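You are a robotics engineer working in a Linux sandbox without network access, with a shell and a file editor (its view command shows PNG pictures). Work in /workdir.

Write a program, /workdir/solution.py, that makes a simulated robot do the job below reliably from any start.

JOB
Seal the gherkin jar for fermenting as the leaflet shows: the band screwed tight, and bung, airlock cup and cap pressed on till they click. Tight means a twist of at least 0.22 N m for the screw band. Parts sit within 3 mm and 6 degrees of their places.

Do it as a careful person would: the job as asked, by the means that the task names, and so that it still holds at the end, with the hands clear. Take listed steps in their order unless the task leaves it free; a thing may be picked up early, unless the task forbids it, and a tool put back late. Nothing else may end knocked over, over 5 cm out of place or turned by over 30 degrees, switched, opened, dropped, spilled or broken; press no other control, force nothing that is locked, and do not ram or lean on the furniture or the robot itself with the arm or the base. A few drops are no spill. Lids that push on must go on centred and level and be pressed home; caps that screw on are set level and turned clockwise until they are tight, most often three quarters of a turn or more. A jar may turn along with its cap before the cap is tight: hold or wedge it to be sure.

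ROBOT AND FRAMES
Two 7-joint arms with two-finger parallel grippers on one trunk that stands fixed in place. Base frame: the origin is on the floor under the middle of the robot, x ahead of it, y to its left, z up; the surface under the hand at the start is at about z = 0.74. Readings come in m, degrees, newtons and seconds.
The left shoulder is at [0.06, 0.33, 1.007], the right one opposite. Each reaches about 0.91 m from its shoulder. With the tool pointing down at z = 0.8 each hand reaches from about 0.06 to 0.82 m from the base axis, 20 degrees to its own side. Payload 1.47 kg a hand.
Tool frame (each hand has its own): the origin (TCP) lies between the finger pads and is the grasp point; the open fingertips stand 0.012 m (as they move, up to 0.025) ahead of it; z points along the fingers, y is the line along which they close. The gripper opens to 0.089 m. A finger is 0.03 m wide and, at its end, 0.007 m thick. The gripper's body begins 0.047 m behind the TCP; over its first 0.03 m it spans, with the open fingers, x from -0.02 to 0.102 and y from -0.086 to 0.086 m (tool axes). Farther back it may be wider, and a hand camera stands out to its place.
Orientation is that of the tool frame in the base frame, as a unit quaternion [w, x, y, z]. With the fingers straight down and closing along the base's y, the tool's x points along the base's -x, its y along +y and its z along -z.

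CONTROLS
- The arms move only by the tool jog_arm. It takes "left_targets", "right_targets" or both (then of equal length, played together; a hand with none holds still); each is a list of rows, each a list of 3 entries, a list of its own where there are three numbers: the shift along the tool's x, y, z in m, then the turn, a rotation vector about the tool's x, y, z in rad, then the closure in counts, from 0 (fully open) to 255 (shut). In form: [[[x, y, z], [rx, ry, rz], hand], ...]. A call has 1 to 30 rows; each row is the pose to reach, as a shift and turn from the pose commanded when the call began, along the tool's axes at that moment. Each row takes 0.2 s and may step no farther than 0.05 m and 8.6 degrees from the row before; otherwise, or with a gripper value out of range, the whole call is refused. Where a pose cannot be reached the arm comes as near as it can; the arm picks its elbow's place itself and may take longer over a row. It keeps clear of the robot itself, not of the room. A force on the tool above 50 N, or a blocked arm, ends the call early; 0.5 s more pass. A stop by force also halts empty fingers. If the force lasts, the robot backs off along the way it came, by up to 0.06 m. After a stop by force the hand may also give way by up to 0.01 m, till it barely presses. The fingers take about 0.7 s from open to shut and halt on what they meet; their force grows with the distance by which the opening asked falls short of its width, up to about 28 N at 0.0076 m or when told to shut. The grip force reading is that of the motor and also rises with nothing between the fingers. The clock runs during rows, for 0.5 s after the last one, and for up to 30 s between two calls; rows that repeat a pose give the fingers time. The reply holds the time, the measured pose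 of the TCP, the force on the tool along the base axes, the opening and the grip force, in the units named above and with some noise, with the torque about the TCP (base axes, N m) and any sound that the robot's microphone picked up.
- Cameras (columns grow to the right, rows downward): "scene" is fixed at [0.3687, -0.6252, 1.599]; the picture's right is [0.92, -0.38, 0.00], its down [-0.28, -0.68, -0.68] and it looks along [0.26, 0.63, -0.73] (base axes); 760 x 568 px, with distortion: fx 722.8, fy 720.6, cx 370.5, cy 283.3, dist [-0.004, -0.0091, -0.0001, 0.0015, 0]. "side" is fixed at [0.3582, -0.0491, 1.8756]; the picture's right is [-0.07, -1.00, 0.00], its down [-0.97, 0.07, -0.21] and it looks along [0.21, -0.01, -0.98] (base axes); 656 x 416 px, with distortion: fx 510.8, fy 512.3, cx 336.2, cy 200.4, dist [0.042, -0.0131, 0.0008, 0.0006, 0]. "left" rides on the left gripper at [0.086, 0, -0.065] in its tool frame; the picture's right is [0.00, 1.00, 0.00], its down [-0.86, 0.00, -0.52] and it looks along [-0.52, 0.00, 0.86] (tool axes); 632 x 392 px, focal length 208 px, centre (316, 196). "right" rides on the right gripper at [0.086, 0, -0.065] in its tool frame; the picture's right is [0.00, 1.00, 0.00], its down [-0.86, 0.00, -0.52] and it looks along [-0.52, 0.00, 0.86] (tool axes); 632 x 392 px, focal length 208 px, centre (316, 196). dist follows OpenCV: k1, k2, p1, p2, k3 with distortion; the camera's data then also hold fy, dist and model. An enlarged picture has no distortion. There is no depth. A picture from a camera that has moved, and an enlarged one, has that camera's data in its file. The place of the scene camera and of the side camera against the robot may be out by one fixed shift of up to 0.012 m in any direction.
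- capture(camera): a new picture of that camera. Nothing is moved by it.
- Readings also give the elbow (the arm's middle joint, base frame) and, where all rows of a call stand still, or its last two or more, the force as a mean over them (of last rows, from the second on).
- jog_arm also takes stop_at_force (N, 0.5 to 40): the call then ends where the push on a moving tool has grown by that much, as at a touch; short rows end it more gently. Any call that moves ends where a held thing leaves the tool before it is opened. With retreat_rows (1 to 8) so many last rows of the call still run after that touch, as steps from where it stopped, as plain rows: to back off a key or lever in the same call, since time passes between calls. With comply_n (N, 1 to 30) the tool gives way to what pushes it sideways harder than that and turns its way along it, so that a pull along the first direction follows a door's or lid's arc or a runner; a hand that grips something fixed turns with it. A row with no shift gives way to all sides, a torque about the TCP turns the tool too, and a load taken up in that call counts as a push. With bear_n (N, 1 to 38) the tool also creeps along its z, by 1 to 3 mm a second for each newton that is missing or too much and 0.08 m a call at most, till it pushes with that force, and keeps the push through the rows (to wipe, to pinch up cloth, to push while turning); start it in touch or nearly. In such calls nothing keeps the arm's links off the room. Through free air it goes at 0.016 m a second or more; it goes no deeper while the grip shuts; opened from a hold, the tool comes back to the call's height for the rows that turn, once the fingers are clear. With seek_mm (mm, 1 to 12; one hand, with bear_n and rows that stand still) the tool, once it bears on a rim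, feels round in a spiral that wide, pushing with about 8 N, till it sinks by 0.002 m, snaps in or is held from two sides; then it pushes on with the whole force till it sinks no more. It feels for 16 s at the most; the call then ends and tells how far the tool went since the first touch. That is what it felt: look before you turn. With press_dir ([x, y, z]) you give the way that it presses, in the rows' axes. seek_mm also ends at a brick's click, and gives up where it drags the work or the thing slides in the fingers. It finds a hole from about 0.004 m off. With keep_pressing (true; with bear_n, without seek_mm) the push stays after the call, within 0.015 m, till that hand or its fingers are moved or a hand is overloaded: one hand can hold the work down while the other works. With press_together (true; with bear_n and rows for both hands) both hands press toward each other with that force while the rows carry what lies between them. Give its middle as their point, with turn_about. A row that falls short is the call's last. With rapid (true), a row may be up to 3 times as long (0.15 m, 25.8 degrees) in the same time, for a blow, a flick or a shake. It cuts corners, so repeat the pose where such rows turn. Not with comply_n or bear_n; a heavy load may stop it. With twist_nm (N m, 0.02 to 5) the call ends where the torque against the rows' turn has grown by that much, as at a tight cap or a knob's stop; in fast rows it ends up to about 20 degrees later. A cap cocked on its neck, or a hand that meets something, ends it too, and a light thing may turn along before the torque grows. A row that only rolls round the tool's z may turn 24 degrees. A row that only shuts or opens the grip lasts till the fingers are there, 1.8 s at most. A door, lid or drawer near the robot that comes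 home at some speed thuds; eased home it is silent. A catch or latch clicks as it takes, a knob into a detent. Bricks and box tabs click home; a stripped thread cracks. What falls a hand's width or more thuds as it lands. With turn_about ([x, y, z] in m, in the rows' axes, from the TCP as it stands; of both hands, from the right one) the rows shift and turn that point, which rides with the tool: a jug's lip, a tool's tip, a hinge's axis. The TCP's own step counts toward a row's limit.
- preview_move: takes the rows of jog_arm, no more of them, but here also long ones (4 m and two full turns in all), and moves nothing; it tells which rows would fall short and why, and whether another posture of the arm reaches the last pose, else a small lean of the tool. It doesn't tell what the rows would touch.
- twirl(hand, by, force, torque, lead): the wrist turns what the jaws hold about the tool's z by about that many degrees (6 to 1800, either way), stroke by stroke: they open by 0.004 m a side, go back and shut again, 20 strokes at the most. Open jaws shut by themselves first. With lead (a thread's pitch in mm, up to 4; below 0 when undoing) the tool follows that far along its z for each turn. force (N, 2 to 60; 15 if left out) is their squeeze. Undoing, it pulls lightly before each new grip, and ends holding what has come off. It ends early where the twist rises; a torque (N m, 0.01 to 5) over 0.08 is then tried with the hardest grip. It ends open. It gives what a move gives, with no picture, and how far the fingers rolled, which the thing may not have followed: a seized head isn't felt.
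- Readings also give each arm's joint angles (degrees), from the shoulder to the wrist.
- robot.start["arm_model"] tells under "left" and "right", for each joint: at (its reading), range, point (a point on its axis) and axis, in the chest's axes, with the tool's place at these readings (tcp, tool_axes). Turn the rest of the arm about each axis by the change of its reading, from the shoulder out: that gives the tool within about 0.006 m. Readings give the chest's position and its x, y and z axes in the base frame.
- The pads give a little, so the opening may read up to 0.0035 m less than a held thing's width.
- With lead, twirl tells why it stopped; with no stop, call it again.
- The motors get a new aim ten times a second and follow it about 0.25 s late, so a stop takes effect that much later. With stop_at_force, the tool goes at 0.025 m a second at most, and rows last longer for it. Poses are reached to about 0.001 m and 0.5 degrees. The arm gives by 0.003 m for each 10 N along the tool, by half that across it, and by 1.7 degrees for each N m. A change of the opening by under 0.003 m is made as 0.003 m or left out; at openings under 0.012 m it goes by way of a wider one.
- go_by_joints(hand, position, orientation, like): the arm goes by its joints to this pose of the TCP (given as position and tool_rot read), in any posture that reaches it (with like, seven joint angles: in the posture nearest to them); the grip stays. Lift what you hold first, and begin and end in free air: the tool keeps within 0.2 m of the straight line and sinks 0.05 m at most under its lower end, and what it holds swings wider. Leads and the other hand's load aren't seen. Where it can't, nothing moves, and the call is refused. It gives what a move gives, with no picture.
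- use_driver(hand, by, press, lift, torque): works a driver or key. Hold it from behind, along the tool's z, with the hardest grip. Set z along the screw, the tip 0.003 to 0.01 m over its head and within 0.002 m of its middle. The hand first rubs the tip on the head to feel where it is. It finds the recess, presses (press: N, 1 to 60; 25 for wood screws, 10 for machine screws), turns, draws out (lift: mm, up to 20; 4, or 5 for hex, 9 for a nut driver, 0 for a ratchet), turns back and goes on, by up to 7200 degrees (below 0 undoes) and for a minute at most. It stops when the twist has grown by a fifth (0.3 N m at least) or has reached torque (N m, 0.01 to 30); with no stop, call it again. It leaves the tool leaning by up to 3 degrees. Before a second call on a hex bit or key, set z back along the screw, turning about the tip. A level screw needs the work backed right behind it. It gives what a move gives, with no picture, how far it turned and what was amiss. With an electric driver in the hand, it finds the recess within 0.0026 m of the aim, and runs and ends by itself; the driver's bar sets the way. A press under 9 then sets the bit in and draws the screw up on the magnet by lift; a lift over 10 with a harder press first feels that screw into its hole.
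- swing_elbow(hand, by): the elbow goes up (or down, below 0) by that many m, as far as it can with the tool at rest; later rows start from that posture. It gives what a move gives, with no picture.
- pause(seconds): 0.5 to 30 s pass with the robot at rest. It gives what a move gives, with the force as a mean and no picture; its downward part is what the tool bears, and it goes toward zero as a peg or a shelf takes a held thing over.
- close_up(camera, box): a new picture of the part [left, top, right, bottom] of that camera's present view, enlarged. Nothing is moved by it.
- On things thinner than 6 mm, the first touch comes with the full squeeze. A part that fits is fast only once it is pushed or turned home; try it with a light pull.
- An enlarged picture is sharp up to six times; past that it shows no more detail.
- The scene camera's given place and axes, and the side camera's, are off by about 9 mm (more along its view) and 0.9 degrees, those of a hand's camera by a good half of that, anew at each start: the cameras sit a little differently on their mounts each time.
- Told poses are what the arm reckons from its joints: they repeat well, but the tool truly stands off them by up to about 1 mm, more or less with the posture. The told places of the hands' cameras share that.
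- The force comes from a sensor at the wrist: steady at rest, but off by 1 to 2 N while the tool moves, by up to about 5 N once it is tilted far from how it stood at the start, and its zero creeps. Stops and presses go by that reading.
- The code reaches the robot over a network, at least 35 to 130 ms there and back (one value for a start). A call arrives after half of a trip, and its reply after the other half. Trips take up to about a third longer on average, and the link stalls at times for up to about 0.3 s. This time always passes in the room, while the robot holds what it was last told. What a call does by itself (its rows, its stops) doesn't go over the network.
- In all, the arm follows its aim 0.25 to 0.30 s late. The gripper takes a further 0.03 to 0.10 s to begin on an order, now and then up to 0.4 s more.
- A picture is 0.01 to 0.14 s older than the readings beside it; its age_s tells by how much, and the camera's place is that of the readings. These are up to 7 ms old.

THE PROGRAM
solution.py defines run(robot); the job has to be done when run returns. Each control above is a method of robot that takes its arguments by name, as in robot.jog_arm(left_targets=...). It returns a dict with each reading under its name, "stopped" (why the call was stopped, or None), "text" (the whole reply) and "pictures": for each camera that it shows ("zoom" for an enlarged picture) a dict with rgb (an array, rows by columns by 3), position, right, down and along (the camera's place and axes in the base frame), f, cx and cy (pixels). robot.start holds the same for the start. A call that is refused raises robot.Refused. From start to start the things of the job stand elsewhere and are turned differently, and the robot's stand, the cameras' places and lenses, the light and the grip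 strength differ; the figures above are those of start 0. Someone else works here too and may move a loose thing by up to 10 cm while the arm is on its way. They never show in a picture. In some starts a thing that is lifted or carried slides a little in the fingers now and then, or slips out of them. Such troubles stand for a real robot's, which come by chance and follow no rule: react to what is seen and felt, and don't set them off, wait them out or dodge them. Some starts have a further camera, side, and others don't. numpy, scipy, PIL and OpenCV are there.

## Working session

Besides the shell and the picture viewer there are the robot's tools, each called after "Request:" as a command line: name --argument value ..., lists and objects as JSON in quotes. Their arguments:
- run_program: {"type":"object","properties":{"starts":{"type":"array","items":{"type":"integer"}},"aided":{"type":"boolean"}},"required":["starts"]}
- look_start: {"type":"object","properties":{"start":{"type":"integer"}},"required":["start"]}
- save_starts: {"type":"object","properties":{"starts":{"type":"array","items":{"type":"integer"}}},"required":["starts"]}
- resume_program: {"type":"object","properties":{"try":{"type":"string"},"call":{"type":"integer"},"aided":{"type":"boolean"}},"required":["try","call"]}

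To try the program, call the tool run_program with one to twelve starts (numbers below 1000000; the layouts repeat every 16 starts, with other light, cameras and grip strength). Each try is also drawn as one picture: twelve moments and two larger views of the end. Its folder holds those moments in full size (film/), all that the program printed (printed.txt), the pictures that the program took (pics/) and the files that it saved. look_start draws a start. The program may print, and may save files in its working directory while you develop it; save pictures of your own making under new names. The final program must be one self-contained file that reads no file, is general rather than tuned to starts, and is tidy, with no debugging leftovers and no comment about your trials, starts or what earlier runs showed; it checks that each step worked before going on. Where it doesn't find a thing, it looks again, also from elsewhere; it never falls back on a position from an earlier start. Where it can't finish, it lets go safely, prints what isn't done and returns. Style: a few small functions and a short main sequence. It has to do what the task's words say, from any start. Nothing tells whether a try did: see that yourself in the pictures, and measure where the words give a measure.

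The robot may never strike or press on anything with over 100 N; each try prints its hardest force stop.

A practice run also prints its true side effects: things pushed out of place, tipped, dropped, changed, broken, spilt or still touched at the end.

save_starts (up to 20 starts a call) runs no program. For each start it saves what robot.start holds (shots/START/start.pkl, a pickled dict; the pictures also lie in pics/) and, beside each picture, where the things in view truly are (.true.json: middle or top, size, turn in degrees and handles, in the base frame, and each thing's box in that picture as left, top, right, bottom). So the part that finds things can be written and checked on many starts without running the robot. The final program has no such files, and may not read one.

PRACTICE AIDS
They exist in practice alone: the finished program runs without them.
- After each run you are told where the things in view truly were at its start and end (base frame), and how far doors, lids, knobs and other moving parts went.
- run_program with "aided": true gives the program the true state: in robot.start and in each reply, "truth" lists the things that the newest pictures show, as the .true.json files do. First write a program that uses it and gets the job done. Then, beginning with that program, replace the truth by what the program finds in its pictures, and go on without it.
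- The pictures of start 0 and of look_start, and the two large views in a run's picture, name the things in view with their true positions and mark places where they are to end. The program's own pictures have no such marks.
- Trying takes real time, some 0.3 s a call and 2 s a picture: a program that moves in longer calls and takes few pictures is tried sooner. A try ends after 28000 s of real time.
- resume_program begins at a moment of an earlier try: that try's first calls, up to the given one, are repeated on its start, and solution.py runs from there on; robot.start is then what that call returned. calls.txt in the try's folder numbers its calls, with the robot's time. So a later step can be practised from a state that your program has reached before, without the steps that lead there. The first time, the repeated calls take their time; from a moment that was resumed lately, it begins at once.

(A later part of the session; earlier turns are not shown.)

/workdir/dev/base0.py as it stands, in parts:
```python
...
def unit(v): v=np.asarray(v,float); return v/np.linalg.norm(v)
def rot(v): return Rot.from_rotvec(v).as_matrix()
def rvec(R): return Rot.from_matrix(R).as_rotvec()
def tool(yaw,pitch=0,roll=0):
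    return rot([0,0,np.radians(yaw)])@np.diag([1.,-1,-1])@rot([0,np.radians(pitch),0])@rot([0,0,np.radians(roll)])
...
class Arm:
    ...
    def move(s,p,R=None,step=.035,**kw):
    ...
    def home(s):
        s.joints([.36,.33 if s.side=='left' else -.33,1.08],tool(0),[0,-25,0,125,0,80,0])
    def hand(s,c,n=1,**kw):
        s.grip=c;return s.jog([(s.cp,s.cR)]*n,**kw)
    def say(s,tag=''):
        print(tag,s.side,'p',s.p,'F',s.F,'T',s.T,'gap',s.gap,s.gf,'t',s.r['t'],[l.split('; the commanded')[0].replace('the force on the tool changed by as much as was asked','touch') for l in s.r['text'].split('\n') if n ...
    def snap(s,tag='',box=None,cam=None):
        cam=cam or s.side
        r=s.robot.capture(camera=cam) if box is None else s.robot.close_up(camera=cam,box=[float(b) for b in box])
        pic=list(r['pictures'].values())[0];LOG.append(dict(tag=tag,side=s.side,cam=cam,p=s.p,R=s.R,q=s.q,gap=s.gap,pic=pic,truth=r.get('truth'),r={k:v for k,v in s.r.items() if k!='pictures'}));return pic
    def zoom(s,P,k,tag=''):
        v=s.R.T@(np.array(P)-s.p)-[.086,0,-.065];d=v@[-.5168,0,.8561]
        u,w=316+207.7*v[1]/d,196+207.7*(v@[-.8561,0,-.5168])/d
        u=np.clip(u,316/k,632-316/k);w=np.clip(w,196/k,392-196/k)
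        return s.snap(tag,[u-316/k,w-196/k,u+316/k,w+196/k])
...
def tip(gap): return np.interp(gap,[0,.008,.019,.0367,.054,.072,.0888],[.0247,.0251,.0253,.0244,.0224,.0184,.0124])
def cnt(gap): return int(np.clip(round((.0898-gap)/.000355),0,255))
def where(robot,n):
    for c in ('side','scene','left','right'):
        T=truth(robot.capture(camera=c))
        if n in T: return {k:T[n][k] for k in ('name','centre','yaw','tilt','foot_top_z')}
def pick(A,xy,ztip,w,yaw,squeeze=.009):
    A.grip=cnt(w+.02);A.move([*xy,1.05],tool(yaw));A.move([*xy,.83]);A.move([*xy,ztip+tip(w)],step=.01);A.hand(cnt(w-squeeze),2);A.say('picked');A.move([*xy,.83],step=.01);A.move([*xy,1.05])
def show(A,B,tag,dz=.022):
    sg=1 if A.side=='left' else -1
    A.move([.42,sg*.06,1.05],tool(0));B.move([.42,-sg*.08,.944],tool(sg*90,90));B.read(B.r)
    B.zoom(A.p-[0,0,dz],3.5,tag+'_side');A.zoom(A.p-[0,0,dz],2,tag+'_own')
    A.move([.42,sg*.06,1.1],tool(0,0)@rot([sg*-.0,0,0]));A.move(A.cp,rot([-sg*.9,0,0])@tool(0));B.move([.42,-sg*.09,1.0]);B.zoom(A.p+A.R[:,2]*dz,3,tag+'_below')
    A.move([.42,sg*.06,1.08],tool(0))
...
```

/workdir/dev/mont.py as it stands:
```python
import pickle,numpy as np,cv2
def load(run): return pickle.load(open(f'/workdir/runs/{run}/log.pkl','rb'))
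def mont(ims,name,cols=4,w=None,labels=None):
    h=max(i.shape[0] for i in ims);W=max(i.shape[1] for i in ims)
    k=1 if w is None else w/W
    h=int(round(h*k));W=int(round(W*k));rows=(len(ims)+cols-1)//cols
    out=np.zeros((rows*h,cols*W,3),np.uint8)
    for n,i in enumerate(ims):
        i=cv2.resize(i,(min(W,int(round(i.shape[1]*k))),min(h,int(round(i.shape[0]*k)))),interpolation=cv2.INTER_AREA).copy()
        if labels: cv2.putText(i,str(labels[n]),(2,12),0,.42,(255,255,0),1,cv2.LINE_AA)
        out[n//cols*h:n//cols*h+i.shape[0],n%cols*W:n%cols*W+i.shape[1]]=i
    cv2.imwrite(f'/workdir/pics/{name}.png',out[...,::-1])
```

Request:
resume_program --try "runs/006_start5" --call 61 --aided true

```text
start 5: the program ran to its end; ended at 172 s after 65 calls; force stops 0; side effects: none; picture: runs/007_start5/film.png
truly, at the start (base frame, m): gherkin jar middle [0.632, -0.08, 0.829], turned 38.0 degrees; pickle weight middle [0.5, -0.087, 0.765], turned 16.0 degrees; rubber jar seal middle [0.509, 0.051, 0.759], turned 80.0 degrees; holed jar lid middle [0.673, 0.054, 0.764], turned -111.0 degrees; airlock bell middle [0.713, -0.317, 0.777], turned 164.0 degrees; screw band middle [0.641, 0.209, 0.763], turned -113.0 degrees; rubber bung middle [0.492, -0.253, 0.764], turned -12.0 degrees; airlock cup middle [0.611, -0.189, 0.771], turned 21.0 degrees; airlock cap middle [0.534, -0.408, 0.747], turned -18.0 degrees; pickling board middle [0.604, -0.078, 0.755], turned -88.0 degrees
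truly, at the end (base frame, m): gherkin jar middle [0.589, -0.011, 0.829], turned 38.0 degrees; pickle weight middle [0.591, -0.013, 0.889], turned -19.0 degrees; rubber jar seal middle [0.552, 0.088, 0.759], turned 82.0 degrees; holed jar lid middle [0.673, 0.054, 0.764], turned -111.0 degrees; airlock bell middle [0.713, -0.317, 0.777], turned 164.0 degrees; screw band middle [0.641, 0.209, 0.763], turned -113.0 degrees; rubber bung middle [0.492, -0.253, 0.764], turned -12.0 degrees; airlock cup middle [0.613, -0.192, 0.771], turned -67.0 degrees; airlock cap middle [0.534, -0.408, 0.747], turned -18.0 degrees; pickling board middle [0.604, -0.078, 0.755], turned -88.0 degrees
at right p [0.5074 0.0508 0.7784] F [0.2 0.2 0.1] T [-0.02  0.02 -0.01] gap 0.0656 0.0 t 99.2 []
sq right p [0.5081 0.051  0.7787] F [0.1 0.1 0.2] T [-0.01  0.01 -0.01] gap 0.0481 0.5 t 100.4 []
up right p [0.508  0.0512 0.7991] F [ 0.2  0.1 -0.1] T [-0.01  0.03 -0.01] gap 0.0483 1.1 t 102.5 []
{'name': 'rubber jar seal', 'centre': [0.509, 0.051, 0.773], 'yaw': 80.0, 'tilt': 0, 'foot_top_z': [0.768, 0.779]}
at right p [0.5085 0.0508 0.779 ] F [0.4 0.1 0.3] T [-0.01  0.05 -0.01] gap 0.0656 0.0 t 116.3 []
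sq right p [0.5085 0.0509 0.7792] F [0.6 0.  0.9] T [ 0.03  0.05 -0.01] gap 0.0405 0.5 t 117.9 []
up right p [0.5087 0.0506 0.7988] F [0.1 0.1 0.2] T [-0.02  0.01 -0.01] gap 0.0397 0.0 t 120.0 []
{'name': 'rubber jar seal', 'centre': [0.509, 0.051, 0.759], 'yaw': 80.0, 'tilt': 0, 'foot_top_z': [0.754, 0.764]}
at right p [0.5081 0.0513 0.7814] F [0.1 0.1 0.3] T [-0.02  0.02 -0.02] gap 0.0656 0.1 t 133.3 []
sq right p [0.5083 0.0505 0.7816] F [0.4 0.2 0.8] T [-0.01  0.01 -0.01] gap 0.0405 0.9 t 134.7 []
up right p [0.5084 0.0509 0.8014] F [ 0.2 -0.1  0. ] T [ 0.01  0.03 -0.01] gap 0.0397 0.0 t 136.9 []
{'name': 'rubber jar seal', 'centre': [0.508, 0.051, 0.759], 'yaw': 80.0, 'tilt': 0, 'foot_top_z': [0.754, 0.764]}
at right p [0.5158 0.0658 0.7886] F [-0.1 -0.2  0.9] T [ 0.    0.03 -0.01] gap 0.0257 0.0 t 151.5 ['stopped in row 13 (right hand): touch']
sq right p [0.5155 0.0654 0.7881] F [ 0.2 -0.1  0.4] T [ 0.01  0.03 -0.01] gap 0.0097 0.0 t 152.7 []
up right p [0.5161 0.0654 0.8084] F [0. 0. 0.] T [ 0.    0.01 -0.01] gap 0.0097 0.1 t 154.7 []
{'name': 'rubber jar seal', 'centre': [0.552, 0.088, 0.759], 'yaw': 82.0, 'tilt': 0, 'foot_top_z': [0.754, 0.764]}
```

```bash
cd /workdir; python - <<'E'
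import sys;sys.path.insert(0,'dev')
from mont import *
L=load('007_start5')
mont([l['pic']['rgb'][:,100:532] for l in L],'m',6,320,[l['tag'] for l in L])
E
```

```text
(no output)
```

View /workdir/pics/m.png

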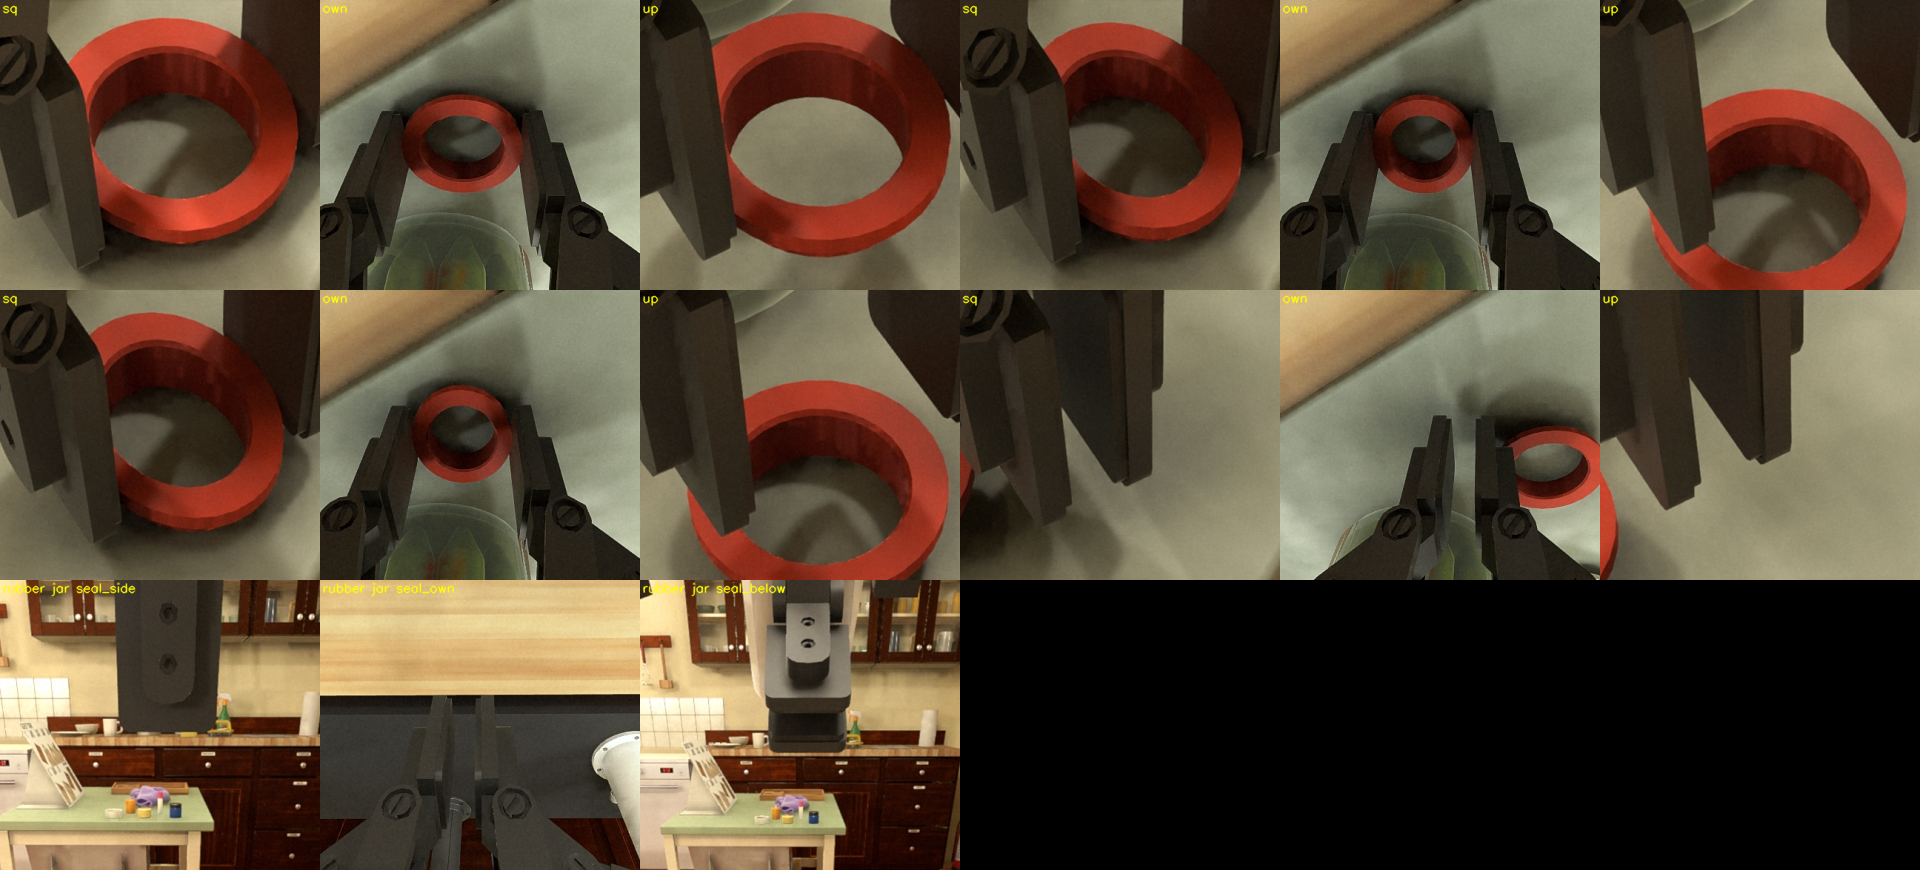

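```bash
cd /workdir; cat > dev/e6.py <<'E'
def main(robot,L,R):
    R.home();L.home()
    for A in (L,R):
        sg=1 if A is L else -1
        A.move([.40,sg*.25,1.0],tool(-sg*15,52))
        for c in (0,90,150,205):
            A.hand(c,2);A.snap('fing',[190,196,442,352]);A.say()
            if c in (0,150):
                for s in (-1,1): A.zoom(A.p+A.R@[0,s*A.gap/2,tip(A.gap)-.012],5,'fz')
        A.grip=0
        # views of one spot from many sides
        P=np.array([.52,sg*.2,.754])
        for yaw,pitch,dist in ((0,31,.33),(70,10,.33),(130,0,.33),(-70,10,.33),(-140,0,.33),(0,55,.33),(0,0,.33)):
            Rr=tool(yaw-sg*15,pitch);p=P-Rr@unit([-.45,0,.89])*dist-Rr@[.086,0,-.065];p[2]=max(p[2],.95)
            A.move(p,Rr);A.snap('cal',[158,60,474,256])
        A.move([.36,sg*.33,1.08],tool(0))
E
cat dev/base0.py dev/e6.py > solution.py
```

```text
(no output)
```

Request:
run_program --starts '[5,14,8,9]' --aided true

```text
start 5: the program ran to its end; ended at 81 s after 62 calls; force stops 0; side effects: none; picture: runs/008_start5/film.png
truly, at the start (base frame, m): gherkin jar middle [0.632, -0.08, 0.829], turned 38.0 degrees; pickle weight middle [0.5, -0.087, 0.765], turned 16.0 degrees; rubber jar seal middle [0.509, 0.051, 0.759], turned 80.0 degrees; holed jar lid middle [0.673, 0.054, 0.764], turned -111.0 degrees; airlock bell middle [0.713, -0.317, 0.777], turned 164.0 degrees; screw band middle [0.641, 0.209, 0.763], turned -113.0 degrees; rubber bung middle [0.492, -0.253, 0.764], turned -12.0 degrees; airlock cup middle [0.611, -0.189, 0.771], turned 21.0 degrees; airlock cap middle [0.534, -0.408, 0.747], turned -18.0 degrees; pickling board middle [0.604, -0.078, 0.755], turned -88.0 degrees
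truly, at the end (base frame, m): gherkin jar middle [0.632, -0.08, 0.829], turned 38.0 degrees; pickle weight middle [0.5, -0.087, 0.765], turned 16.0 degrees; rubber jar seal middle [0.509, 0.051, 0.759], turned 80.0 degrees; holed jar lid middle [0.673, 0.054, 0.764], turned -111.0 degrees; airlock bell middle [0.713, -0.317, 0.777], turned 164.0 degrees; screw band middle [0.641, 0.209, 0.763], turned -113.0 degrees; rubber bung middle [0.492, -0.253, 0.764], turned -12.0 degrees; airlock cup middle [0.611, -0.189, 0.771], turned 21.0 degrees; airlock cap middle [0.534, -0.408, 0.747], turned -18.0 degrees
 left p [0.3998 0.25   1.0002] F [ 0.5  0.4 -0.3] T [-0.06  0.01 -0.06] gap 0.0888 0.0 t 10.5 []
 left p [0.3998 0.25   1.0002] F [ 0.6  0.5 -0.4] T [-0.06  0.   -0.07] gap 0.0581 0.0 t 11.8 []
 left p [0.3998 0.25   1.0002] F [ 0.7  0.4 -0.4] T [-0.06  0.02 -0.07] gap 0.0367 0.0 t 13.0 []
 left p [0.3998 0.25   1.0002] F [ 0.5  0.4 -0.3] T [-0.05  0.01 -0.06] gap 0.0167 0.1 t 14.5 []
 right p [ 0.4005 -0.2501  1.    ] F [ 0.2 -0.2  0.3] T [ 0.03  0.04 -0.01] gap 0.0888 0.1 t 49.0 []
 right p [ 0.4005 -0.2501  1.0001] F [ 0.  -0.1  0.2] T [ 0.02  0.02 -0.02] gap 0.0581 0.0 t 50.5 []
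 right p [ 0.4005 -0.2501  1.0001] F [ 0.  -0.1  0.2] T [ 0.03  0.   -0.03] gap 0.0367 0.1 t 51.8 []
 right p [ 0.4005 -0.2501  1.0001] F [ 0.  -0.2  0.2] T [ 0.03  0.   -0.02] gap 0.0167 0.0 t 53.1 []
SHORT right [ 0.5808 -0.1837  0.9835] chest axes: [[1.0, -0.0001, 0.0], [0.0001, 1.0, -0.0001], [0.0, 0.0001, 1.0]]

start 14: the program ran to its end; ended at 79 s after 62 calls; force stops 0; side effects: none; picture: runs/008_start14/film.png
truly, at the start (base frame, m): gherkin jar middle [0.661, -0.003, 0.829], turned -13.0 degrees; pickle weight middle [0.55, 0.036, 0.765], turned -136.0 degrees; rubber jar seal middle [0.593, 0.259, 0.759], turned -22.0 degrees; holed jar lid middle [0.64, 0.16, 0.764], turned -1.0 degrees; airlock bell middle [0.699, -0.292, 0.777], turned 27.0 degrees; screw band middle [0.755, 0.238, 0.763], turned 30.0 degrees; rubber bung middle [0.599, -0.138, 0.764], turned 123.0 degrees; airlock cup middle [0.752, -0.146, 0.771], turned -66.0 degrees; airlock cap middle [0.515, -0.255, 0.761], turned 148.0 degrees; pickling board middle [0.638, -0.031, 0.755], turned -93.0 degrees
truly, at the end (base frame, m): gherkin jar middle [0.661, -0.003, 0.829], turned -13.0 degrees; pickle weight middle [0.55, 0.036, 0.765], turned -136.0 degrees; rubber jar seal middle [0.593, 0.259, 0.759], turned -22.0 degrees; holed jar lid middle [0.64, 0.16, 0.764], turned -1.0 degrees; airlock bell middle [0.699, -0.292, 0.777], turned 27.0 degrees; screw band middle [0.755, 0.238, 0.763], turned 30.0 degrees; rubber bung middle [0.599, -0.138, 0.764], turned 123.0 degrees; airlock cup middle [0.752, -0.146, 0.771], turned -66.0 degrees; airlock cap middle [0.515, -0.255, 0.761], turned 148.0 degrees
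 left p [0.4001 0.2501 1.0002] F [-0.4  0.1 -0.1] T [-0.01 -0.04  0.  ] gap 0.0889 0.0 t 10.4 []
 left p [0.4001 0.2501 1.0002] F [-0.1  0.4  0. ] T [-0.03  0.   -0.05] gap 0.058 0.0 t 11.7 []
 left p [0.4001 0.2501 1.0002] F [-0.2  0.1 -0.5] T [-0.01 -0.07 -0.02] gap 0.0369 0.1 t 12.9 []
 left p [0.4001 0.2501 1.0002] F [-0.1  0.3 -0.1] T [-0.03 -0.01 -0.04] gap 0.0169 0.1 t 14.2 []
 right p [ 0.4001 -0.2502  1.0001] F [ 0.2 -0.3  0.3] T [0.06 0.09 0.02] gap 0.0889 0.0 t 47.4 []
 right p [ 0.4001 -0.2502  1.0001] F [ 0.1 -0.1  0.2] T [ 0.05  0.08 -0.01] gap 0.058 0.0 t 49.0 []
 right p [ 0.4001 -0.2502  1.0001] F [ 0.1 -0.1  0.2] T [0.05 0.07 0.  ] gap 0.0369 0.0 t 50.2 []
 right p [ 0.4001 -0.2502  1.0001] F [ 0.2 -0.1  0.1] T [0.04 0.08 0.  ] gap 0.0169 0.0 t 51.5 []
SHORT right [ 0.5808 -0.1837  0.9835] chest axes: [[1.0, -0.0001, 0.0], [0.0001, 1.0, 0.0], [0.0, 0.0, 1.0]]

start 8: the program ran to its end; ended at 82 s after 62 calls; force stops 0; side effects: none; picture: runs/008_start8/film.png
truly, at the start (base frame, m): gherkin jar middle [0.759, 0.273, 0.829], turned -142.0 degrees; pickle weight middle [0.52, 0.396, 0.76], turned -126.0 degrees; rubber jar seal middle [0.522, 0.024, 0.755], turned -170.0 degrees; holed jar lid middle [0.773, 0.151, 0.764], turned -67.0 degrees; airlock bell middle [0.698, -0.169, 0.777], turned 22.0 degrees; screw band middle [0.71, 0.409, 0.76], turned 164.0 degrees; rubber bung middle [0.63, 0.0, 0.764], turned -122.0 degrees; airlock cup middle [0.774, 0.077, 0.771], turned 40.0 degrees; airlock cap middle [0.533, -0.145, 0.761], turned 124.0 degrees; pickling board middle [0.66, 0.1, 0.755], turned -90.0 degrees
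truly, at the end (base frame, m): gherkin jar middle [0.759, 0.273, 0.829], turned -142.0 degrees; pickle weight middle [0.52, 0.396, 0.76], turned -126.0 degrees; rubber jar seal middle [0.522, 0.024, 0.755], turned -170.0 degrees; holed jar lid middle [0.773, 0.151, 0.764], turned -67.0 degrees; airlock bell middle [0.698, -0.169, 0.777], turned 22.0 degrees; screw band middle [0.71, 0.409, 0.76], turned 164.0 degrees; rubber bung middle [0.63, 0.0, 0.764], turned -122.0 degrees; airlock cup middle [0.774, 0.077, 0.771], turned 40.0 degrees; airlock cap middle [0.533, -0.145, 0.761], turned 124.0 degrees
 left p [0.3997 0.2496 1.    ] F [-0.3  0.   0. ] T [0.03 0.03 0.02] gap 0.0888 0.1 t 10.9 []
 left p [0.3997 0.2496 1.    ] F [-0.3  0.  -0.1] T [0.02 0.01 0.02] gap 0.058 0.0 t 12.4 []
 left p [0.3997 0.2497 1.    ] F [-0.3  0.1  0. ] T [0.02 0.01 0.01] gap 0.0368 0.2 t 13.8 []
 left p [0.3997 0.2496 1.    ] F [-0.3 -0.1 -0.1] T [0.03 0.01 0.04] gap 0.0168 0.0 t 15.2 []
 right p [ 0.3996 -0.25    0.9997] F [1.4 0.2 0.3] T [-0.02  0.16  0.02] gap 0.0888 0.0 t 49.2 []
 right p [ 0.3996 -0.2499  0.9997] F [1.4 0.2 0.3] T [-0.03  0.17  0.02] gap 0.058 0.0 t 50.9 []
 right p [ 0.3996 -0.25    0.9997] F [1.4 0.1 0.4] T [-0.01  0.17  0.03] gap 0.0368 0.0 t 52.2 []
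 right p [ 0.3996 -0.2499  0.9997] F [1.7 0.2 0.2] T [-0.02  0.18  0.03] gap 0.0168 0.1 t 53.9 []
SHORT right [ 0.5808 -0.1837  0.9835] chest axes: [[1.0, 0.0, -0.0002], [0.0, 1.0, -0.0001], [0.0002, 0.0001, 1.0]]

start 9: the program ran to its end; ended at 84 s after 62 calls; force stops 0; side effects: none; picture: runs/008_start9/film.png
truly, at the start (base frame, m): gherkin jar middle [0.682, -0.017, 0.829], turned 167.0 degrees; pickle weight middle [0.513, 0.271, 0.759], turned -65.0 degrees; rubber jar seal middle [0.492, 0.171, 0.745], turned -108.0 degrees; holed jar lid middle [0.801, -0.032, 0.757], turned -117.0 degrees; airlock bell middle [0.736, -0.304, 0.777], turned -107.0 degrees; screw band middle [0.794, 0.212, 0.76], turned 16.0 degrees; rubber bung middle [0.534, -0.372, 0.75], turned -29.0 degrees; airlock cup middle [0.669, 0.154, 0.771], turned -38.0 degrees; airlock cap middle [0.499, -0.254, 0.747], turned -28.0 degrees
truly, at the end (base frame, m): gherkin jar middle [0.682, -0.017, 0.829], turned 167.0 degrees; pickle weight middle [0.513, 0.271, 0.759], turned -65.0 degrees; rubber jar seal middle [0.492, 0.171, 0.745], turned -108.0 degrees; holed jar lid middle [0.801, -0.032, 0.757], turned -117.0 degrees; airlock bell middle [0.736, -0.304, 0.777], turned -107.0 degrees; screw band middle [0.794, 0.212, 0.76], turned 16.0 degrees; rubber bung middle [0.534, -0.372, 0.75], turned -29.0 degrees; airlock cup middle [0.669, 0.154, 0.771], turned -38.0 degrees; airlock cap middle [0.499, -0.254, 0.747], turned -28.0 degrees
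 left p [0.4    0.2503 1.    ] F [-0.1 -0.2  0. ] T [0.02 0.   0.03] gap 0.0888 0.1 t 10.7 []
 left p [0.4    0.2503 1.    ] F [ 0.1 -0.2  0. ] T [0.01 0.02 0.03] gap 0.058 0.0 t 12.5 []
 left p [0.4    0.2503 1.    ] F [ 0.1 -0.2  0.2] T [0.03 0.03 0.03] gap 0.0368 0.1 t 13.9 []
 left p [0.4    0.2503 1.    ] F [-0.1 -0.2 -0.1] T [ 0.01 -0.01  0.03] gap 0.0168 0.1 t 15.5 []
 right p [ 0.4003 -0.2499  0.9996] F [-0.6 -1.1 -0.3] T [ 0.11 -0.1   0.1 ] gap 0.0888 0.1 t 49.7 []
 right p [ 0.4003 -0.2499  0.9996] F [-0.5 -0.7 -0.2] T [ 0.07 -0.09  0.07] gap 0.058 0.1 t 51.3 []
 right p [ 0.4003 -0.2499  0.9996] F [-0.5 -0.7  0. ] T [ 0.06 -0.06  0.06] gap 0.0368 0.0 t 52.7 []
 right p [ 0.4003 -0.2499  0.9996] F [-0.4 -0.7 -0.1] T [ 0.07 -0.07  0.07] gap 0.0168 0.0 t 54.3 []
SHORT right [ 0.5808 -0.1837  0.9835] chest axes: [[1.0, 0.0, -0.0001], [0.0, 1.0, 0.0], [0.0001, 0.0, 1.0]]
```

```bash
cd /workdir; ls runs; python - <<'E'
import sys,glob;sys.path.insert(0,'dev')
from mont import *
L=load('008_start5')
mont([l['pic']['rgb'] for l in L[:8] if l['tag']=='fz']+[L[0]['pic']['rgb'],L[7]['pic']['rgb']],'m',2)
E
```

```text
002_start0
003_start5
004_start5
005_start5
006_start5
007_start5
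008_start14
008_start5
008_start8
008_start9
```

View /workdir/pics/m.png

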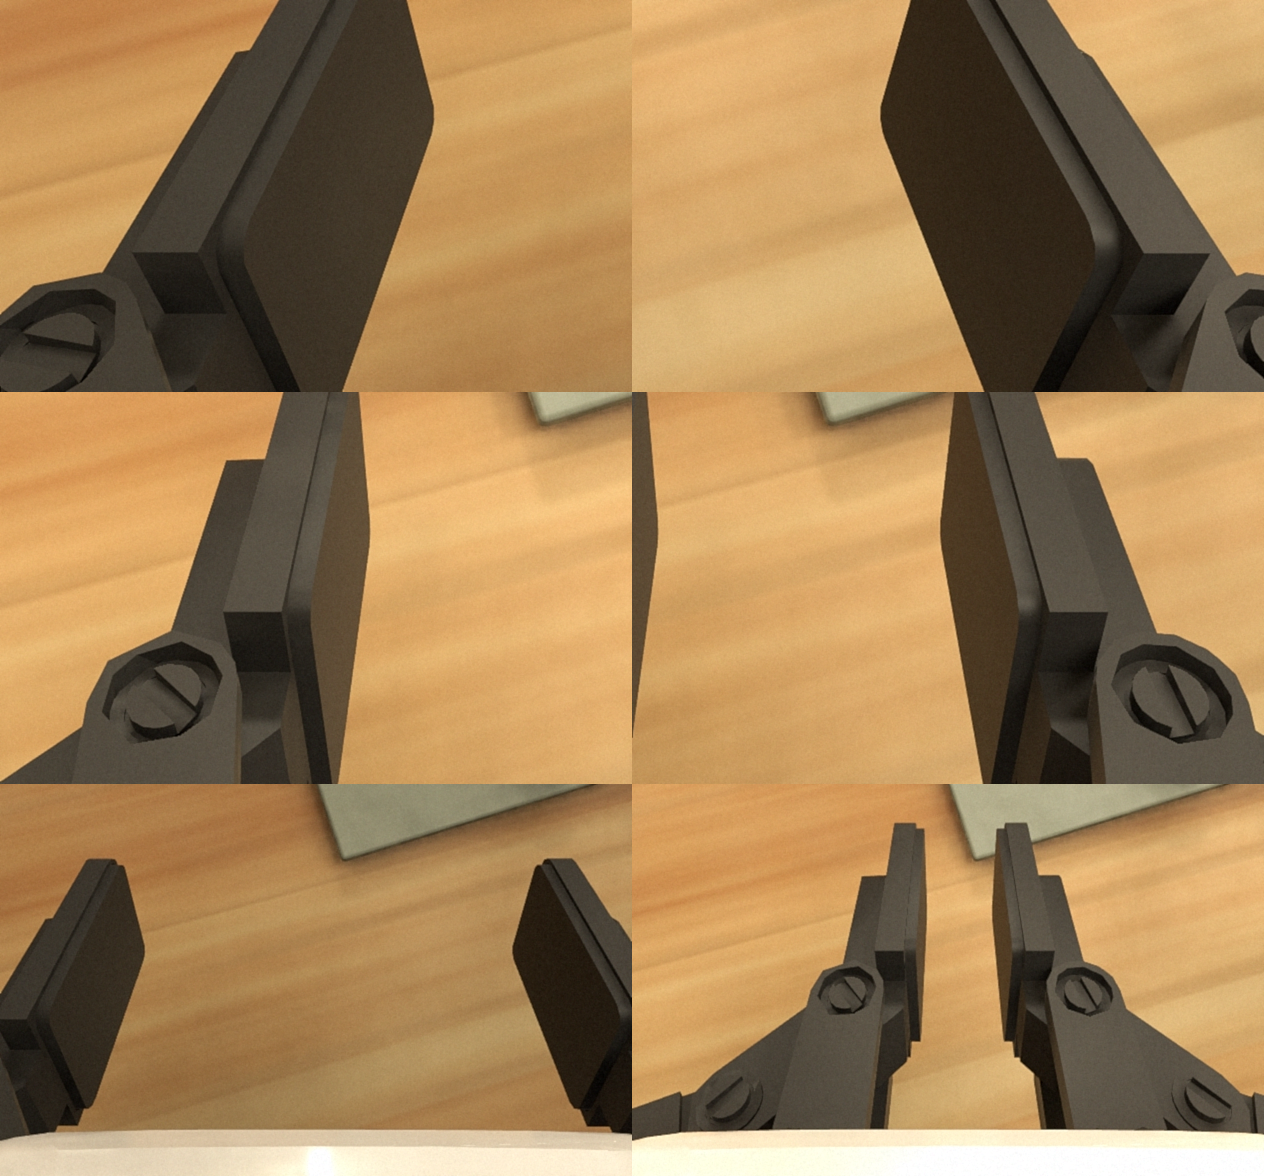

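```bash
cd /workdir; cat > dev/cal.py <<'E'
import sys;sys.path.insert(0,'dev')
from mont import *
from base0 import *
from scipy.optimize import least_squares
from scipy.ndimage import map_coordinates
def cam(pic,d):
    C=np.stack([pic['right'],pic['down'],pic['along']],1);u,_,v=np.linalg.svd(C);C=u@v
    return pic['position']+C@d[:3],C@rot(d[3:])
def pr(pic,d,P):
    o,C=cam(pic,d);v=(P-o)@C;return v[:,:2]/v[:,2:]*pic['f']+[pic['cx'],pic['cy']]
G0=np.array([1,15,7,16,15.3,12,7.5,0, 0,0,0,0])  # pad short, pad half, thick, plate half, corner x, rib y, rib x, pad y, tip corrections
def segs(G):
    a,w,t,W,cx,ry,rx,py=G[:8]
    return [((-11,py,-a),(9,py,-a),(0,-1,1),8),((-w,py,-30),(-w,py,-6),(-1,-1,0),8),((W,t,-11),(W,t,-5),(0,1,0),4),((cx,3,-.3),(cx,6,-.3),(1,0,1),4),((rx,ry,-30),(rx,ry,-19),(0,1,0),4)]
def fpts(l,G,k):
    P=[];T=[];N=[]
    for s in (-1,1):
        for j,(a,b,n,m) in enumerate(segs(G)):
            if k<2 and j==4: continue
            a=np.array(a)/1e3;b=np.array(b)/1e3;S=[1,s,1]
            P+=list((np.linspace(a,b,m)+[0,l['gap']/2,tip(l['gap'])+G[8+k]/1e3])*S);T+=[unit(b-a)*S]*m;N+=[unit(n)*S]*m
    return np.array(P),np.array(T),np.array(N)
def local(l):
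    p=dict(l['pic']);p.update(position=np.array([.086,0,-.065]),right=np.array([0,1.,0]),down=np.array([-.8561,0,-.5168]),along=np.array([-.5168,0,.8561]));return p
def search(l,d,G,k,reach):
    P,T,N=fpts(l,G,k);pic=local(l);uv=pr(pic,d,P);t=pr(pic,d,P+T*1e-4)-uv;n=t[:,::-1]*[1,-1];n/=np.linalg.norm(n,axis=1)[:,None]
    n*=np.sign(((pr(pic,d,P+N*1e-4)-uv)*n).sum(1))[:,None]
    g=cv2.GaussianBlur(pic['rgb'].astype(np.float32).mean(2),(0,0),1)
    s=np.arange(-reach,reach+.1,.5);X=uv[:,None]+s[None,:,None]*n[:,None]
    gr=np.gradient(map_coordinates(g,[X[...,1],X[...,0]],order=3,mode='nearest'),axis=1);i=np.clip(gr.argmax(1),1,len(s)-2);r=np.arange(len(i))
    a,b,c=gr[r,i-1],gr[r,i],gr[r,i+1];o=s[i]+.25*np.clip((a-c)/(a-2*b+c-1e-9),-2,2)
    return uv+o[:,None]*n,n,(b>4)*1.
H=[]
for run in ('008_start5','008_start14','008_start8','008_start9'):
    for side in ('left','right'):
        L=[l for l in load(run) if l['side']==side];H.append(([l for l in L if l['tag']=='fing'],[l for l in L if l['tag']=='cal']))
def res(F,d,G,E): return np.concatenate([((pr(local(l),d,fpts(l,G,k)[0])-e)*n).sum(1)*w for k,(l,(e,n,w)) in enumerate(zip(F,E))])
if __name__=='__main__':
  D=[];G=G0*1.
  for F,_ in H:
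    d=np.zeros(6)
    for reach in (50,30,15,8,5):
        E=[search(l,d,G,k,reach) for k,l in enumerate(F)]
        d=least_squares(lambda d:np.r_[res(F,d,G,E),d[3:]*reach*20],d,loss='soft_l1',f_scale=reach/10,x_scale=.01).x
    D.append(d)
  for it in range(2):
    EE=[[search(l,d,G,k,5) for k,l in enumerate(F)] for (F,_),d in zip(H,D)]
    def f(x):
        G=x[48:];return np.r_[np.concatenate([res(F,x[6*i:6*i+6]/1e3,G,E) for i,((F,_),E) in enumerate(zip(H,EE))]),(G[0]-1)*100,(G[3]-G[1]-1)*100,G[8:].sum()*100,(G-G0)*.1]
    r=least_squares(f,np.r_[np.ravel(D)*1e3,G],loss='soft_l1',f_scale=.5,max_nfev=15);D=r.x[:48].reshape(8,6)/1e3;G=r.x[48:];print(G,np.median(abs(r.fun)),r.fun.std())
  sift=cv2.SIFT_create(contrastThreshold=.01)
  for (F,C),d in zip(H,D):
    l=F[0];o,Cm=cam(l['pic'],np.zeros(6));o0,C0=cam(local(l),np.zeros(6))
    told=np.mean([np.r_[C0.T@(l['R'].T@(l['pic']['position']-l['p'])-o0),rvec(C0.T@l['R'].T@cam(l['pic'],np.zeros(6))[1])] for l in C],0)
    print('fing',(d[:3]*1e3).round(2),np.degrees(d[3:]).round(2),'told',(told[:3]*1e3).round(2),np.degrees(told[3:]).round(2))
  pickle.dump((D,G),open('dev/cal.pkl','wb'))
E
time python dev/cal.py
```

```text
[ 0.9431 14.9227  7.1062 15.9218 14.2348 12.      7.5     0.1626 -0.313   0.064   0.1133  0.1364] 0.17814974148031637 0.42124502171475986
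[ 0.9996 14.9107  7.1492 15.9107 14.1804 12.      7.5     0.1868 -0.3415  0.0644  0.1202  0.1568] 0.15974762046131036 0.3565576669375958
fing [ -2.73   6.55 -10.45] [ 0.36 -0.07  0.05] told [ 0.43 -1.53 -0.46] [-0.04  0.05 -0.03]
fing [ 7.05 -1.76 -9.64] [ 0.42 -0.2   0.32] told [-0.91  0.27  0.68] [-0.05  0.02 -0.04]
fing [ 4.16  0.63 -5.66] [ 0.43 -0.13  0.37] told [ 0.5  -1.6  -0.35] [-0.06 -0.01  0.03]
fing [ 4.38 -1.19  1.63] [ 1.36 -0.47 -0.55] told [-0.84  0.29  0.67] [-0.04 -0.01 -0.01]
fing [-2.24 -2.19  7.24] [-0.04 -0.05  0.3 ] told [ 0.52 -1.37 -0.54] [-0.   -0.03 -0.02]
fing [-2.04  2.27  6.15] [0.85 0.38 0.22] told [-0.53  0.31  0.76] [-0.03 -0.04  0.02]
fing [ 5.59 -8.54  6.96] [-0.21  0.14 -0.37] told [ 0.55 -1.68 -0.29] [-0.04  0.05 -0.06]
fing [-0.32 -1.5  -6.6 ] [0.77 0.24 0.22] told [-0.79  0.36  0.87] [-0.01  0.07 -0.06]
real	0m14.751s
user	0m16.227s
sys	0m0.165s
```

```bash
cd /workdir; cat > dev/cal2.py <<'E'
from cal import *
D,G=pickle.load(open('dev/cal.pkl','rb'))
sift=cv2.SIFT_create(contrastThreshold=.005,edgeThreshold=6)
def wcam(l,d):
    o0,C0=cam(local(l),np.zeros(6));o,C=cam(local(l),d);R=cam(l['pic'],np.zeros(6))[1]@C0.T
    return l['p']+R@o,R@C
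def ortho(l,d,c,z):
    u=(np.arange(700)-350)*.0006;X,Y=np.meshgrid(u+c[0],u+c[1]);o,C=wcam(l,d);v=(np.dstack([X,Y,X*0+z])-o)@C;p=l['pic']
    m=(v[...,:2]/v[...,2:]*p['f']+[p['cx'],p['cy']]).astype(np.float32);g=cv2.remap(p['rgb'].astype(np.float32).mean(2),m,None,1,borderValue=0)
    ok=cv2.erode((g>45).astype(np.uint8),np.ones((41,41)));g=np.log(g+5);g=cv2.GaussianBlur(g,(0,0),1.3)-cv2.GaussianBlur(g,(0,0),8)
    return np.clip(g*900+128,0,255).astype(np.uint8),m,ok
OUT=[]
for (F,Cs),d0 in zip(H,D):
    c=[.52,.2 if F[0]['side']=='left' else -.2];O=[ortho(l,d0,c,.747) for l in Cs];M=[]
    for i in range(7):
      pts=cv2.goodFeaturesToTrack(O[i][0],150,.002,15,mask=O[i][2],blockSize=21)
      for j in range(i+1,7):
        q,st,er=cv2.calcOpticalFlowPyrLK(O[i][0],O[j][0],pts,None,winSize=(35,35),maxLevel=1);A=[];B=[]
        for a,b,s in zip(pts[:,0],q[:,0],st[:,0]):
            if s and (b>0).all() and (b<699).all() and O[j][2][int(b[1]),int(b[0])] and np.corrcoef(cv2.getRectSubPix(O[i][0],(35,35),tuple(map(float,a))).ravel(),cv2.getRectSubPix(O[j][0],(35,35),tuple(map(float,b))).ravel())[0,1]>.88:
                A.append([map_coordinates(O[i][1][...,k],[[a[1]],[a[0]]],order=1)[0] for k in (0,1)]);B.append([map_coordinates(O[j][1][...,k],[[b[1]],[b[0]]],order=1)[0] for k in (0,1)])
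        if A: M.append((i,j,np.array(A),np.array(B)))
    def f(d):
        W=[wcam(l,d) for l in Cs];out=[]
        for i,j,A,B in M:
            ray=lambda k,U:np.c_[(U-[Cs[k]['pic']['cx'],Cs[k]['pic']['cy']])/Cs[k]['pic']['f'],np.ones(len(U))]@W[k][1].T
            n=np.cross(ray(i,A),ray(j,B));out.append(n@(W[i][0]-W[j][0])/np.linalg.norm(n,axis=1)*1e3)
        return np.concatenate(out)
    r=least_squares(f,d0,loss='cauchy',f_scale=.5,x_scale=.001);e=r.x-d0
    print(len(r.fun),np.median(abs(f(d0))).round(2),np.median(abs(r.fun)).round(2),'BA-fing',(e[:3]*1e3).round(2),np.degrees(e[3:]).round(2));OUT.append(r.x)
pickle.dump(np.array(OUT),open('dev/cal2.pkl','wb'));e=(np.array(OUT)-D).mean(0);print(e[:3]*1e3,np.degrees(e[3:]))
for l in H[0][1]+H[1][1]: print((l['R'].T@(l['pic']['position']-l['p'])*1e3).round(1),end='')
E
time python dev/cal2.py
```

```text
923 2.93 0.7 BA-fing [  3.01 -30.31 336.8 ] [-10.19  -5.43  53.14]
485 3.05 0.54 BA-fing [ -7.33 -23.67 340.35] [-16.39   1.56  32.75]
1246 3.58 0.5 BA-fing [ -3.82 -24.82 332.09] [ -0.01 -18.79  84.47]
594 2.67 0.55 BA-fing [ -4.47 -23.26 328.3 ] [-8.39 -9.31 67.49]
657 1.56 0.5 BA-fing [  2.74 -24.88 319.61] [-30.52 -10.74 -14.59]
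882 3.2 0.5 BA-fing [  2.1  -27.51 326.42] [-32.03 -13.41 -85.97]
939 1.94 0.76 BA-fing [ -8.56 -11.07 292.7 ] [  6.95   9.15 -22.39]
663 2.91 0.29 BA-fing [ -0.34 -23.58 335.73] [ -4.85 -15.89  89.53]
[ -2.0829 -23.6371 326.4995] [-11.9279  -7.8575  25.5537]
[ 87.6   0.6 -64.3][ 87.7   0.6 -64.6][ 87.6   0.3 -64.8][ 87.9   0.3 -64.7][ 87.4   0.4 -64.6][ 87.4   0.5 -64.6][ 87.3   0.3 -64.6][ 85.4  -0.7 -64.5][ 85.6  -1.2 -64.8][ 85.1  -0.5 -64.6][ 85.7  -1.1 -64.6][ 85.4  -0.6 -64.3][ 85.6  -1.  -64.5][ 85.3  -1.1 -64.6]
real	0m6.839s
user	0m7.344s
sys	0m0.239s
```

```bash
cd /workdir; cat > dev/e7.py <<'E'
def main(robot,L,R):
    R.home();L.home()
    def back(A,xy,zt,w,yaw):
        A.move([*xy,1.0],tool(yaw));A.move([*xy,.83]);A.move([*xy,zt+tip(w)],step=.01);A.hand(cnt(w+.01),2);A.move([*xy,1.0]);A.move([.38,.3*(1 if A is L else -1),1.05],tool(0));A.home()
    for A,B,n,zt,w,yaw in ((L,R,'screw band',.764,.06,0),(R,L,'rubber bung',.767,.023,-40),(R,L,'airlock cap',.748,.04,0),(R,L,'airlock bell',.79,.022,-70)):
        A.move([*where(robot,n)['centre'][:2],.98],tool(yaw));A.move(A.cp-[0,0,.12])
        xy=where(robot,n)['centre'][:2];pick(A,xy,zt,w,yaw);A.say(n);show(A,B,n,.025 if 'bell' not in n else .04);B.move([.38,.3*(1 if B is L else -1),1.05],tool(0));B.home();back(A,xy,zt,w,yaw)
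    n='airlock cup';t=where(robot,n);xy=t['centre'][:2];a=np.radians(t['yaw']-90);xy=xy+.012*np.array([np.cos(a),np.sin(a)])
    pick(R,xy,.764,.034,t['yaw']-90);R.say(n)
    R.move([.42,-.06,1.05],tool(0));L.move([.42,.10,.944],tool(-90,90));R.zoom(R.p-[0,0,.018],2,'cup_own')
    R.move([.42,-.06,1.1],rot([1.3,0,0])@tool(0));L.move([.42,.10,1.0]);L.zoom(R.p+R.R[:,2]*.018,3,'cup_below')
    R.move([.42,-.06,1.05],tool(0));L.move([.38,.3,1.05],tool(0));L.home();back(R,xy,.764,.034,t['yaw']-90)
    n='rubber jar seal';xy=np.array(where(robot,n)['centre'][:2])
    L.grip=cnt(.066);L.move([*xy,1.0],tool(-45-90));L.move([*xy,.82]);L.move([*xy,.757+tip(.052)],step=.005);L.hand(cnt(.051),2);L.hand(cnt(.06),2);L.move([*xy,1.0])
    Q=xy+tool(45)[:2,1]*.017;L.grip=cnt(.026);L.move([*Q,1.0],tool(45));L.move([*Q,.81]);L.zoom([*xy,.76],3,'seal_hover');L.move([*Q,.7595+tip(.02)],step=.003,stop_at_force=3);L.say('at')
    L.hand(cnt(.008),2);L.say('sq');L.move(L.cp+[0,0,.03],step=.005);L.move([*Q,1.05]);show(L,R,n)
E
cat dev/base0.py dev/e7.py > solution.py
```

```text
(no output)
```

Request:
run_program --starts '[5]' --aided true

```text
start 5: the program ran to its end; ended at 303 s after 172 calls; force stops 0; side effects: pickle seal is still touched; picture: runs/009_start5/film.png
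truly, at the start (base frame, m): gherkin jar middle [0.632, -0.08, 0.829], turned 38.0 degrees; pickle weight middle [0.5, -0.087, 0.765], turned 16.0 degrees; rubber jar seal middle [0.509, 0.051, 0.759], turned 80.0 degrees; holed jar lid middle [0.673, 0.054, 0.764], turned -111.0 degrees; airlock bell middle [0.713, -0.317, 0.777], turned 164.0 degrees; screw band middle [0.641, 0.209, 0.763], turned -113.0 degrees; rubber bung middle [0.492, -0.253, 0.764], turned -12.0 degrees; airlock cup middle [0.611, -0.189, 0.771], turned 21.0 degrees; airlock cap middle [0.534, -0.408, 0.747], turned -18.0 degrees; pickling board middle [0.604, -0.078, 0.755], turned -88.0 degrees
truly, at the end (base frame, m): gherkin jar middle [0.632, -0.08, 0.829], turned 38.0 degrees; pickle weight middle [0.5, -0.087, 0.765], turned 16.0 degrees; rubber jar seal middle [0.42, 0.078, 1.055], turned 37.0 degrees; holed jar lid middle [0.673, 0.054, 0.764], turned -111.0 degrees; airlock bell middle [0.713, -0.317, 0.777], turned 163.0 degrees; screw band middle [0.64, 0.208, 0.763], turned -113.0 degrees; rubber bung middle [0.493, -0.253, 0.764], turned -13.0 degrees; airlock cup middle [0.611, -0.19, 0.771], turned -67.0 degrees; airlock cap middle [0.535, -0.407, 0.747], turned -18.0 degrees; pickling board middle [0.604, -0.078, 0.755], turned -88.0 degrees
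picked left p [0.641  0.209  0.7851] F [ 0.4 -0.1  0. ] T [0.02 0.05 0.  ] gap 0.0597 27.2 t 20.1 []
screw band left p [0.6405 0.2089 1.0499] F [ 0.4 -0.3  0. ] T [0.04 0.05 0.  ] gap 0.0597 27.7 t 24.6 []
picked right p [ 0.492  -0.2525  0.7923] F [0.1 0.  0.4] T [0.   0.02 0.  ] gap 0.0184 12.1 t 70.7 []
rubber bung right p [ 0.4912 -0.2529  1.0499] F [0. 0. 0.] T [0. 0. 0.] gap 0.0184 12.0 t 74.0 []
picked right p [ 0.5368 -0.4082  0.7781] F [ 0.1  1.7 10.3] T [ 0.03  0.05 -0.03] gap 0.0316 1.4 t 116.8 []
airlock cap right p [ 0.5338 -0.4082  1.0491] F [ 0.3  0.1 -0.2] T [0.   0.04 0.  ] gap 0.0308 0.0 t 120.6 []
picked right p [ 0.7131 -0.3167  0.8151] F [0.1 0.1 0.4] T [-0.02  0.01 -0.01] gap 0.0219 27.7 t 169.7 []
airlock bell right p [ 0.7128 -0.3171  1.0503] F [0.3 0.  0. ] T [ 0.01  0.05 -0.02] gap 0.0219 27.4 t 172.6 []
picked right p [ 0.6025 -0.1973  0.7888] F [0.2 0.  0.4] T [-0.01  0.02  0.  ] gap 0.0335 27.6 t 216.7 []
airlock cup right p [ 0.6021 -0.1967  1.0506] F [0.1 0.2 0. ] T [-0.03  0.   -0.01] gap 0.0335 27.2 t 220.4 []
at left p [0.5203 0.0389 0.7844] F [ 0.  -0.3 -0.2] T [0.04 0.   0.01] gap 0.0259 0.1 t 282.9 []
sq left p [0.5202 0.0389 0.7843] F [-0.1 -0.1 -0.3] T [ 0.03 -0.02  0.01] gap 0.0151 16.0 t 284.6 []
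```

```bash
cd /workdir; python - <<'E'
import sys,glob;sys.path.insert(0,'dev')
from mont import *
L=load('009_start5')
mont([l['pic']['rgb'][:,110:522] for l in L],'m',6,330,[l['tag'] for l in L])
E
```

```text
(no output)
```

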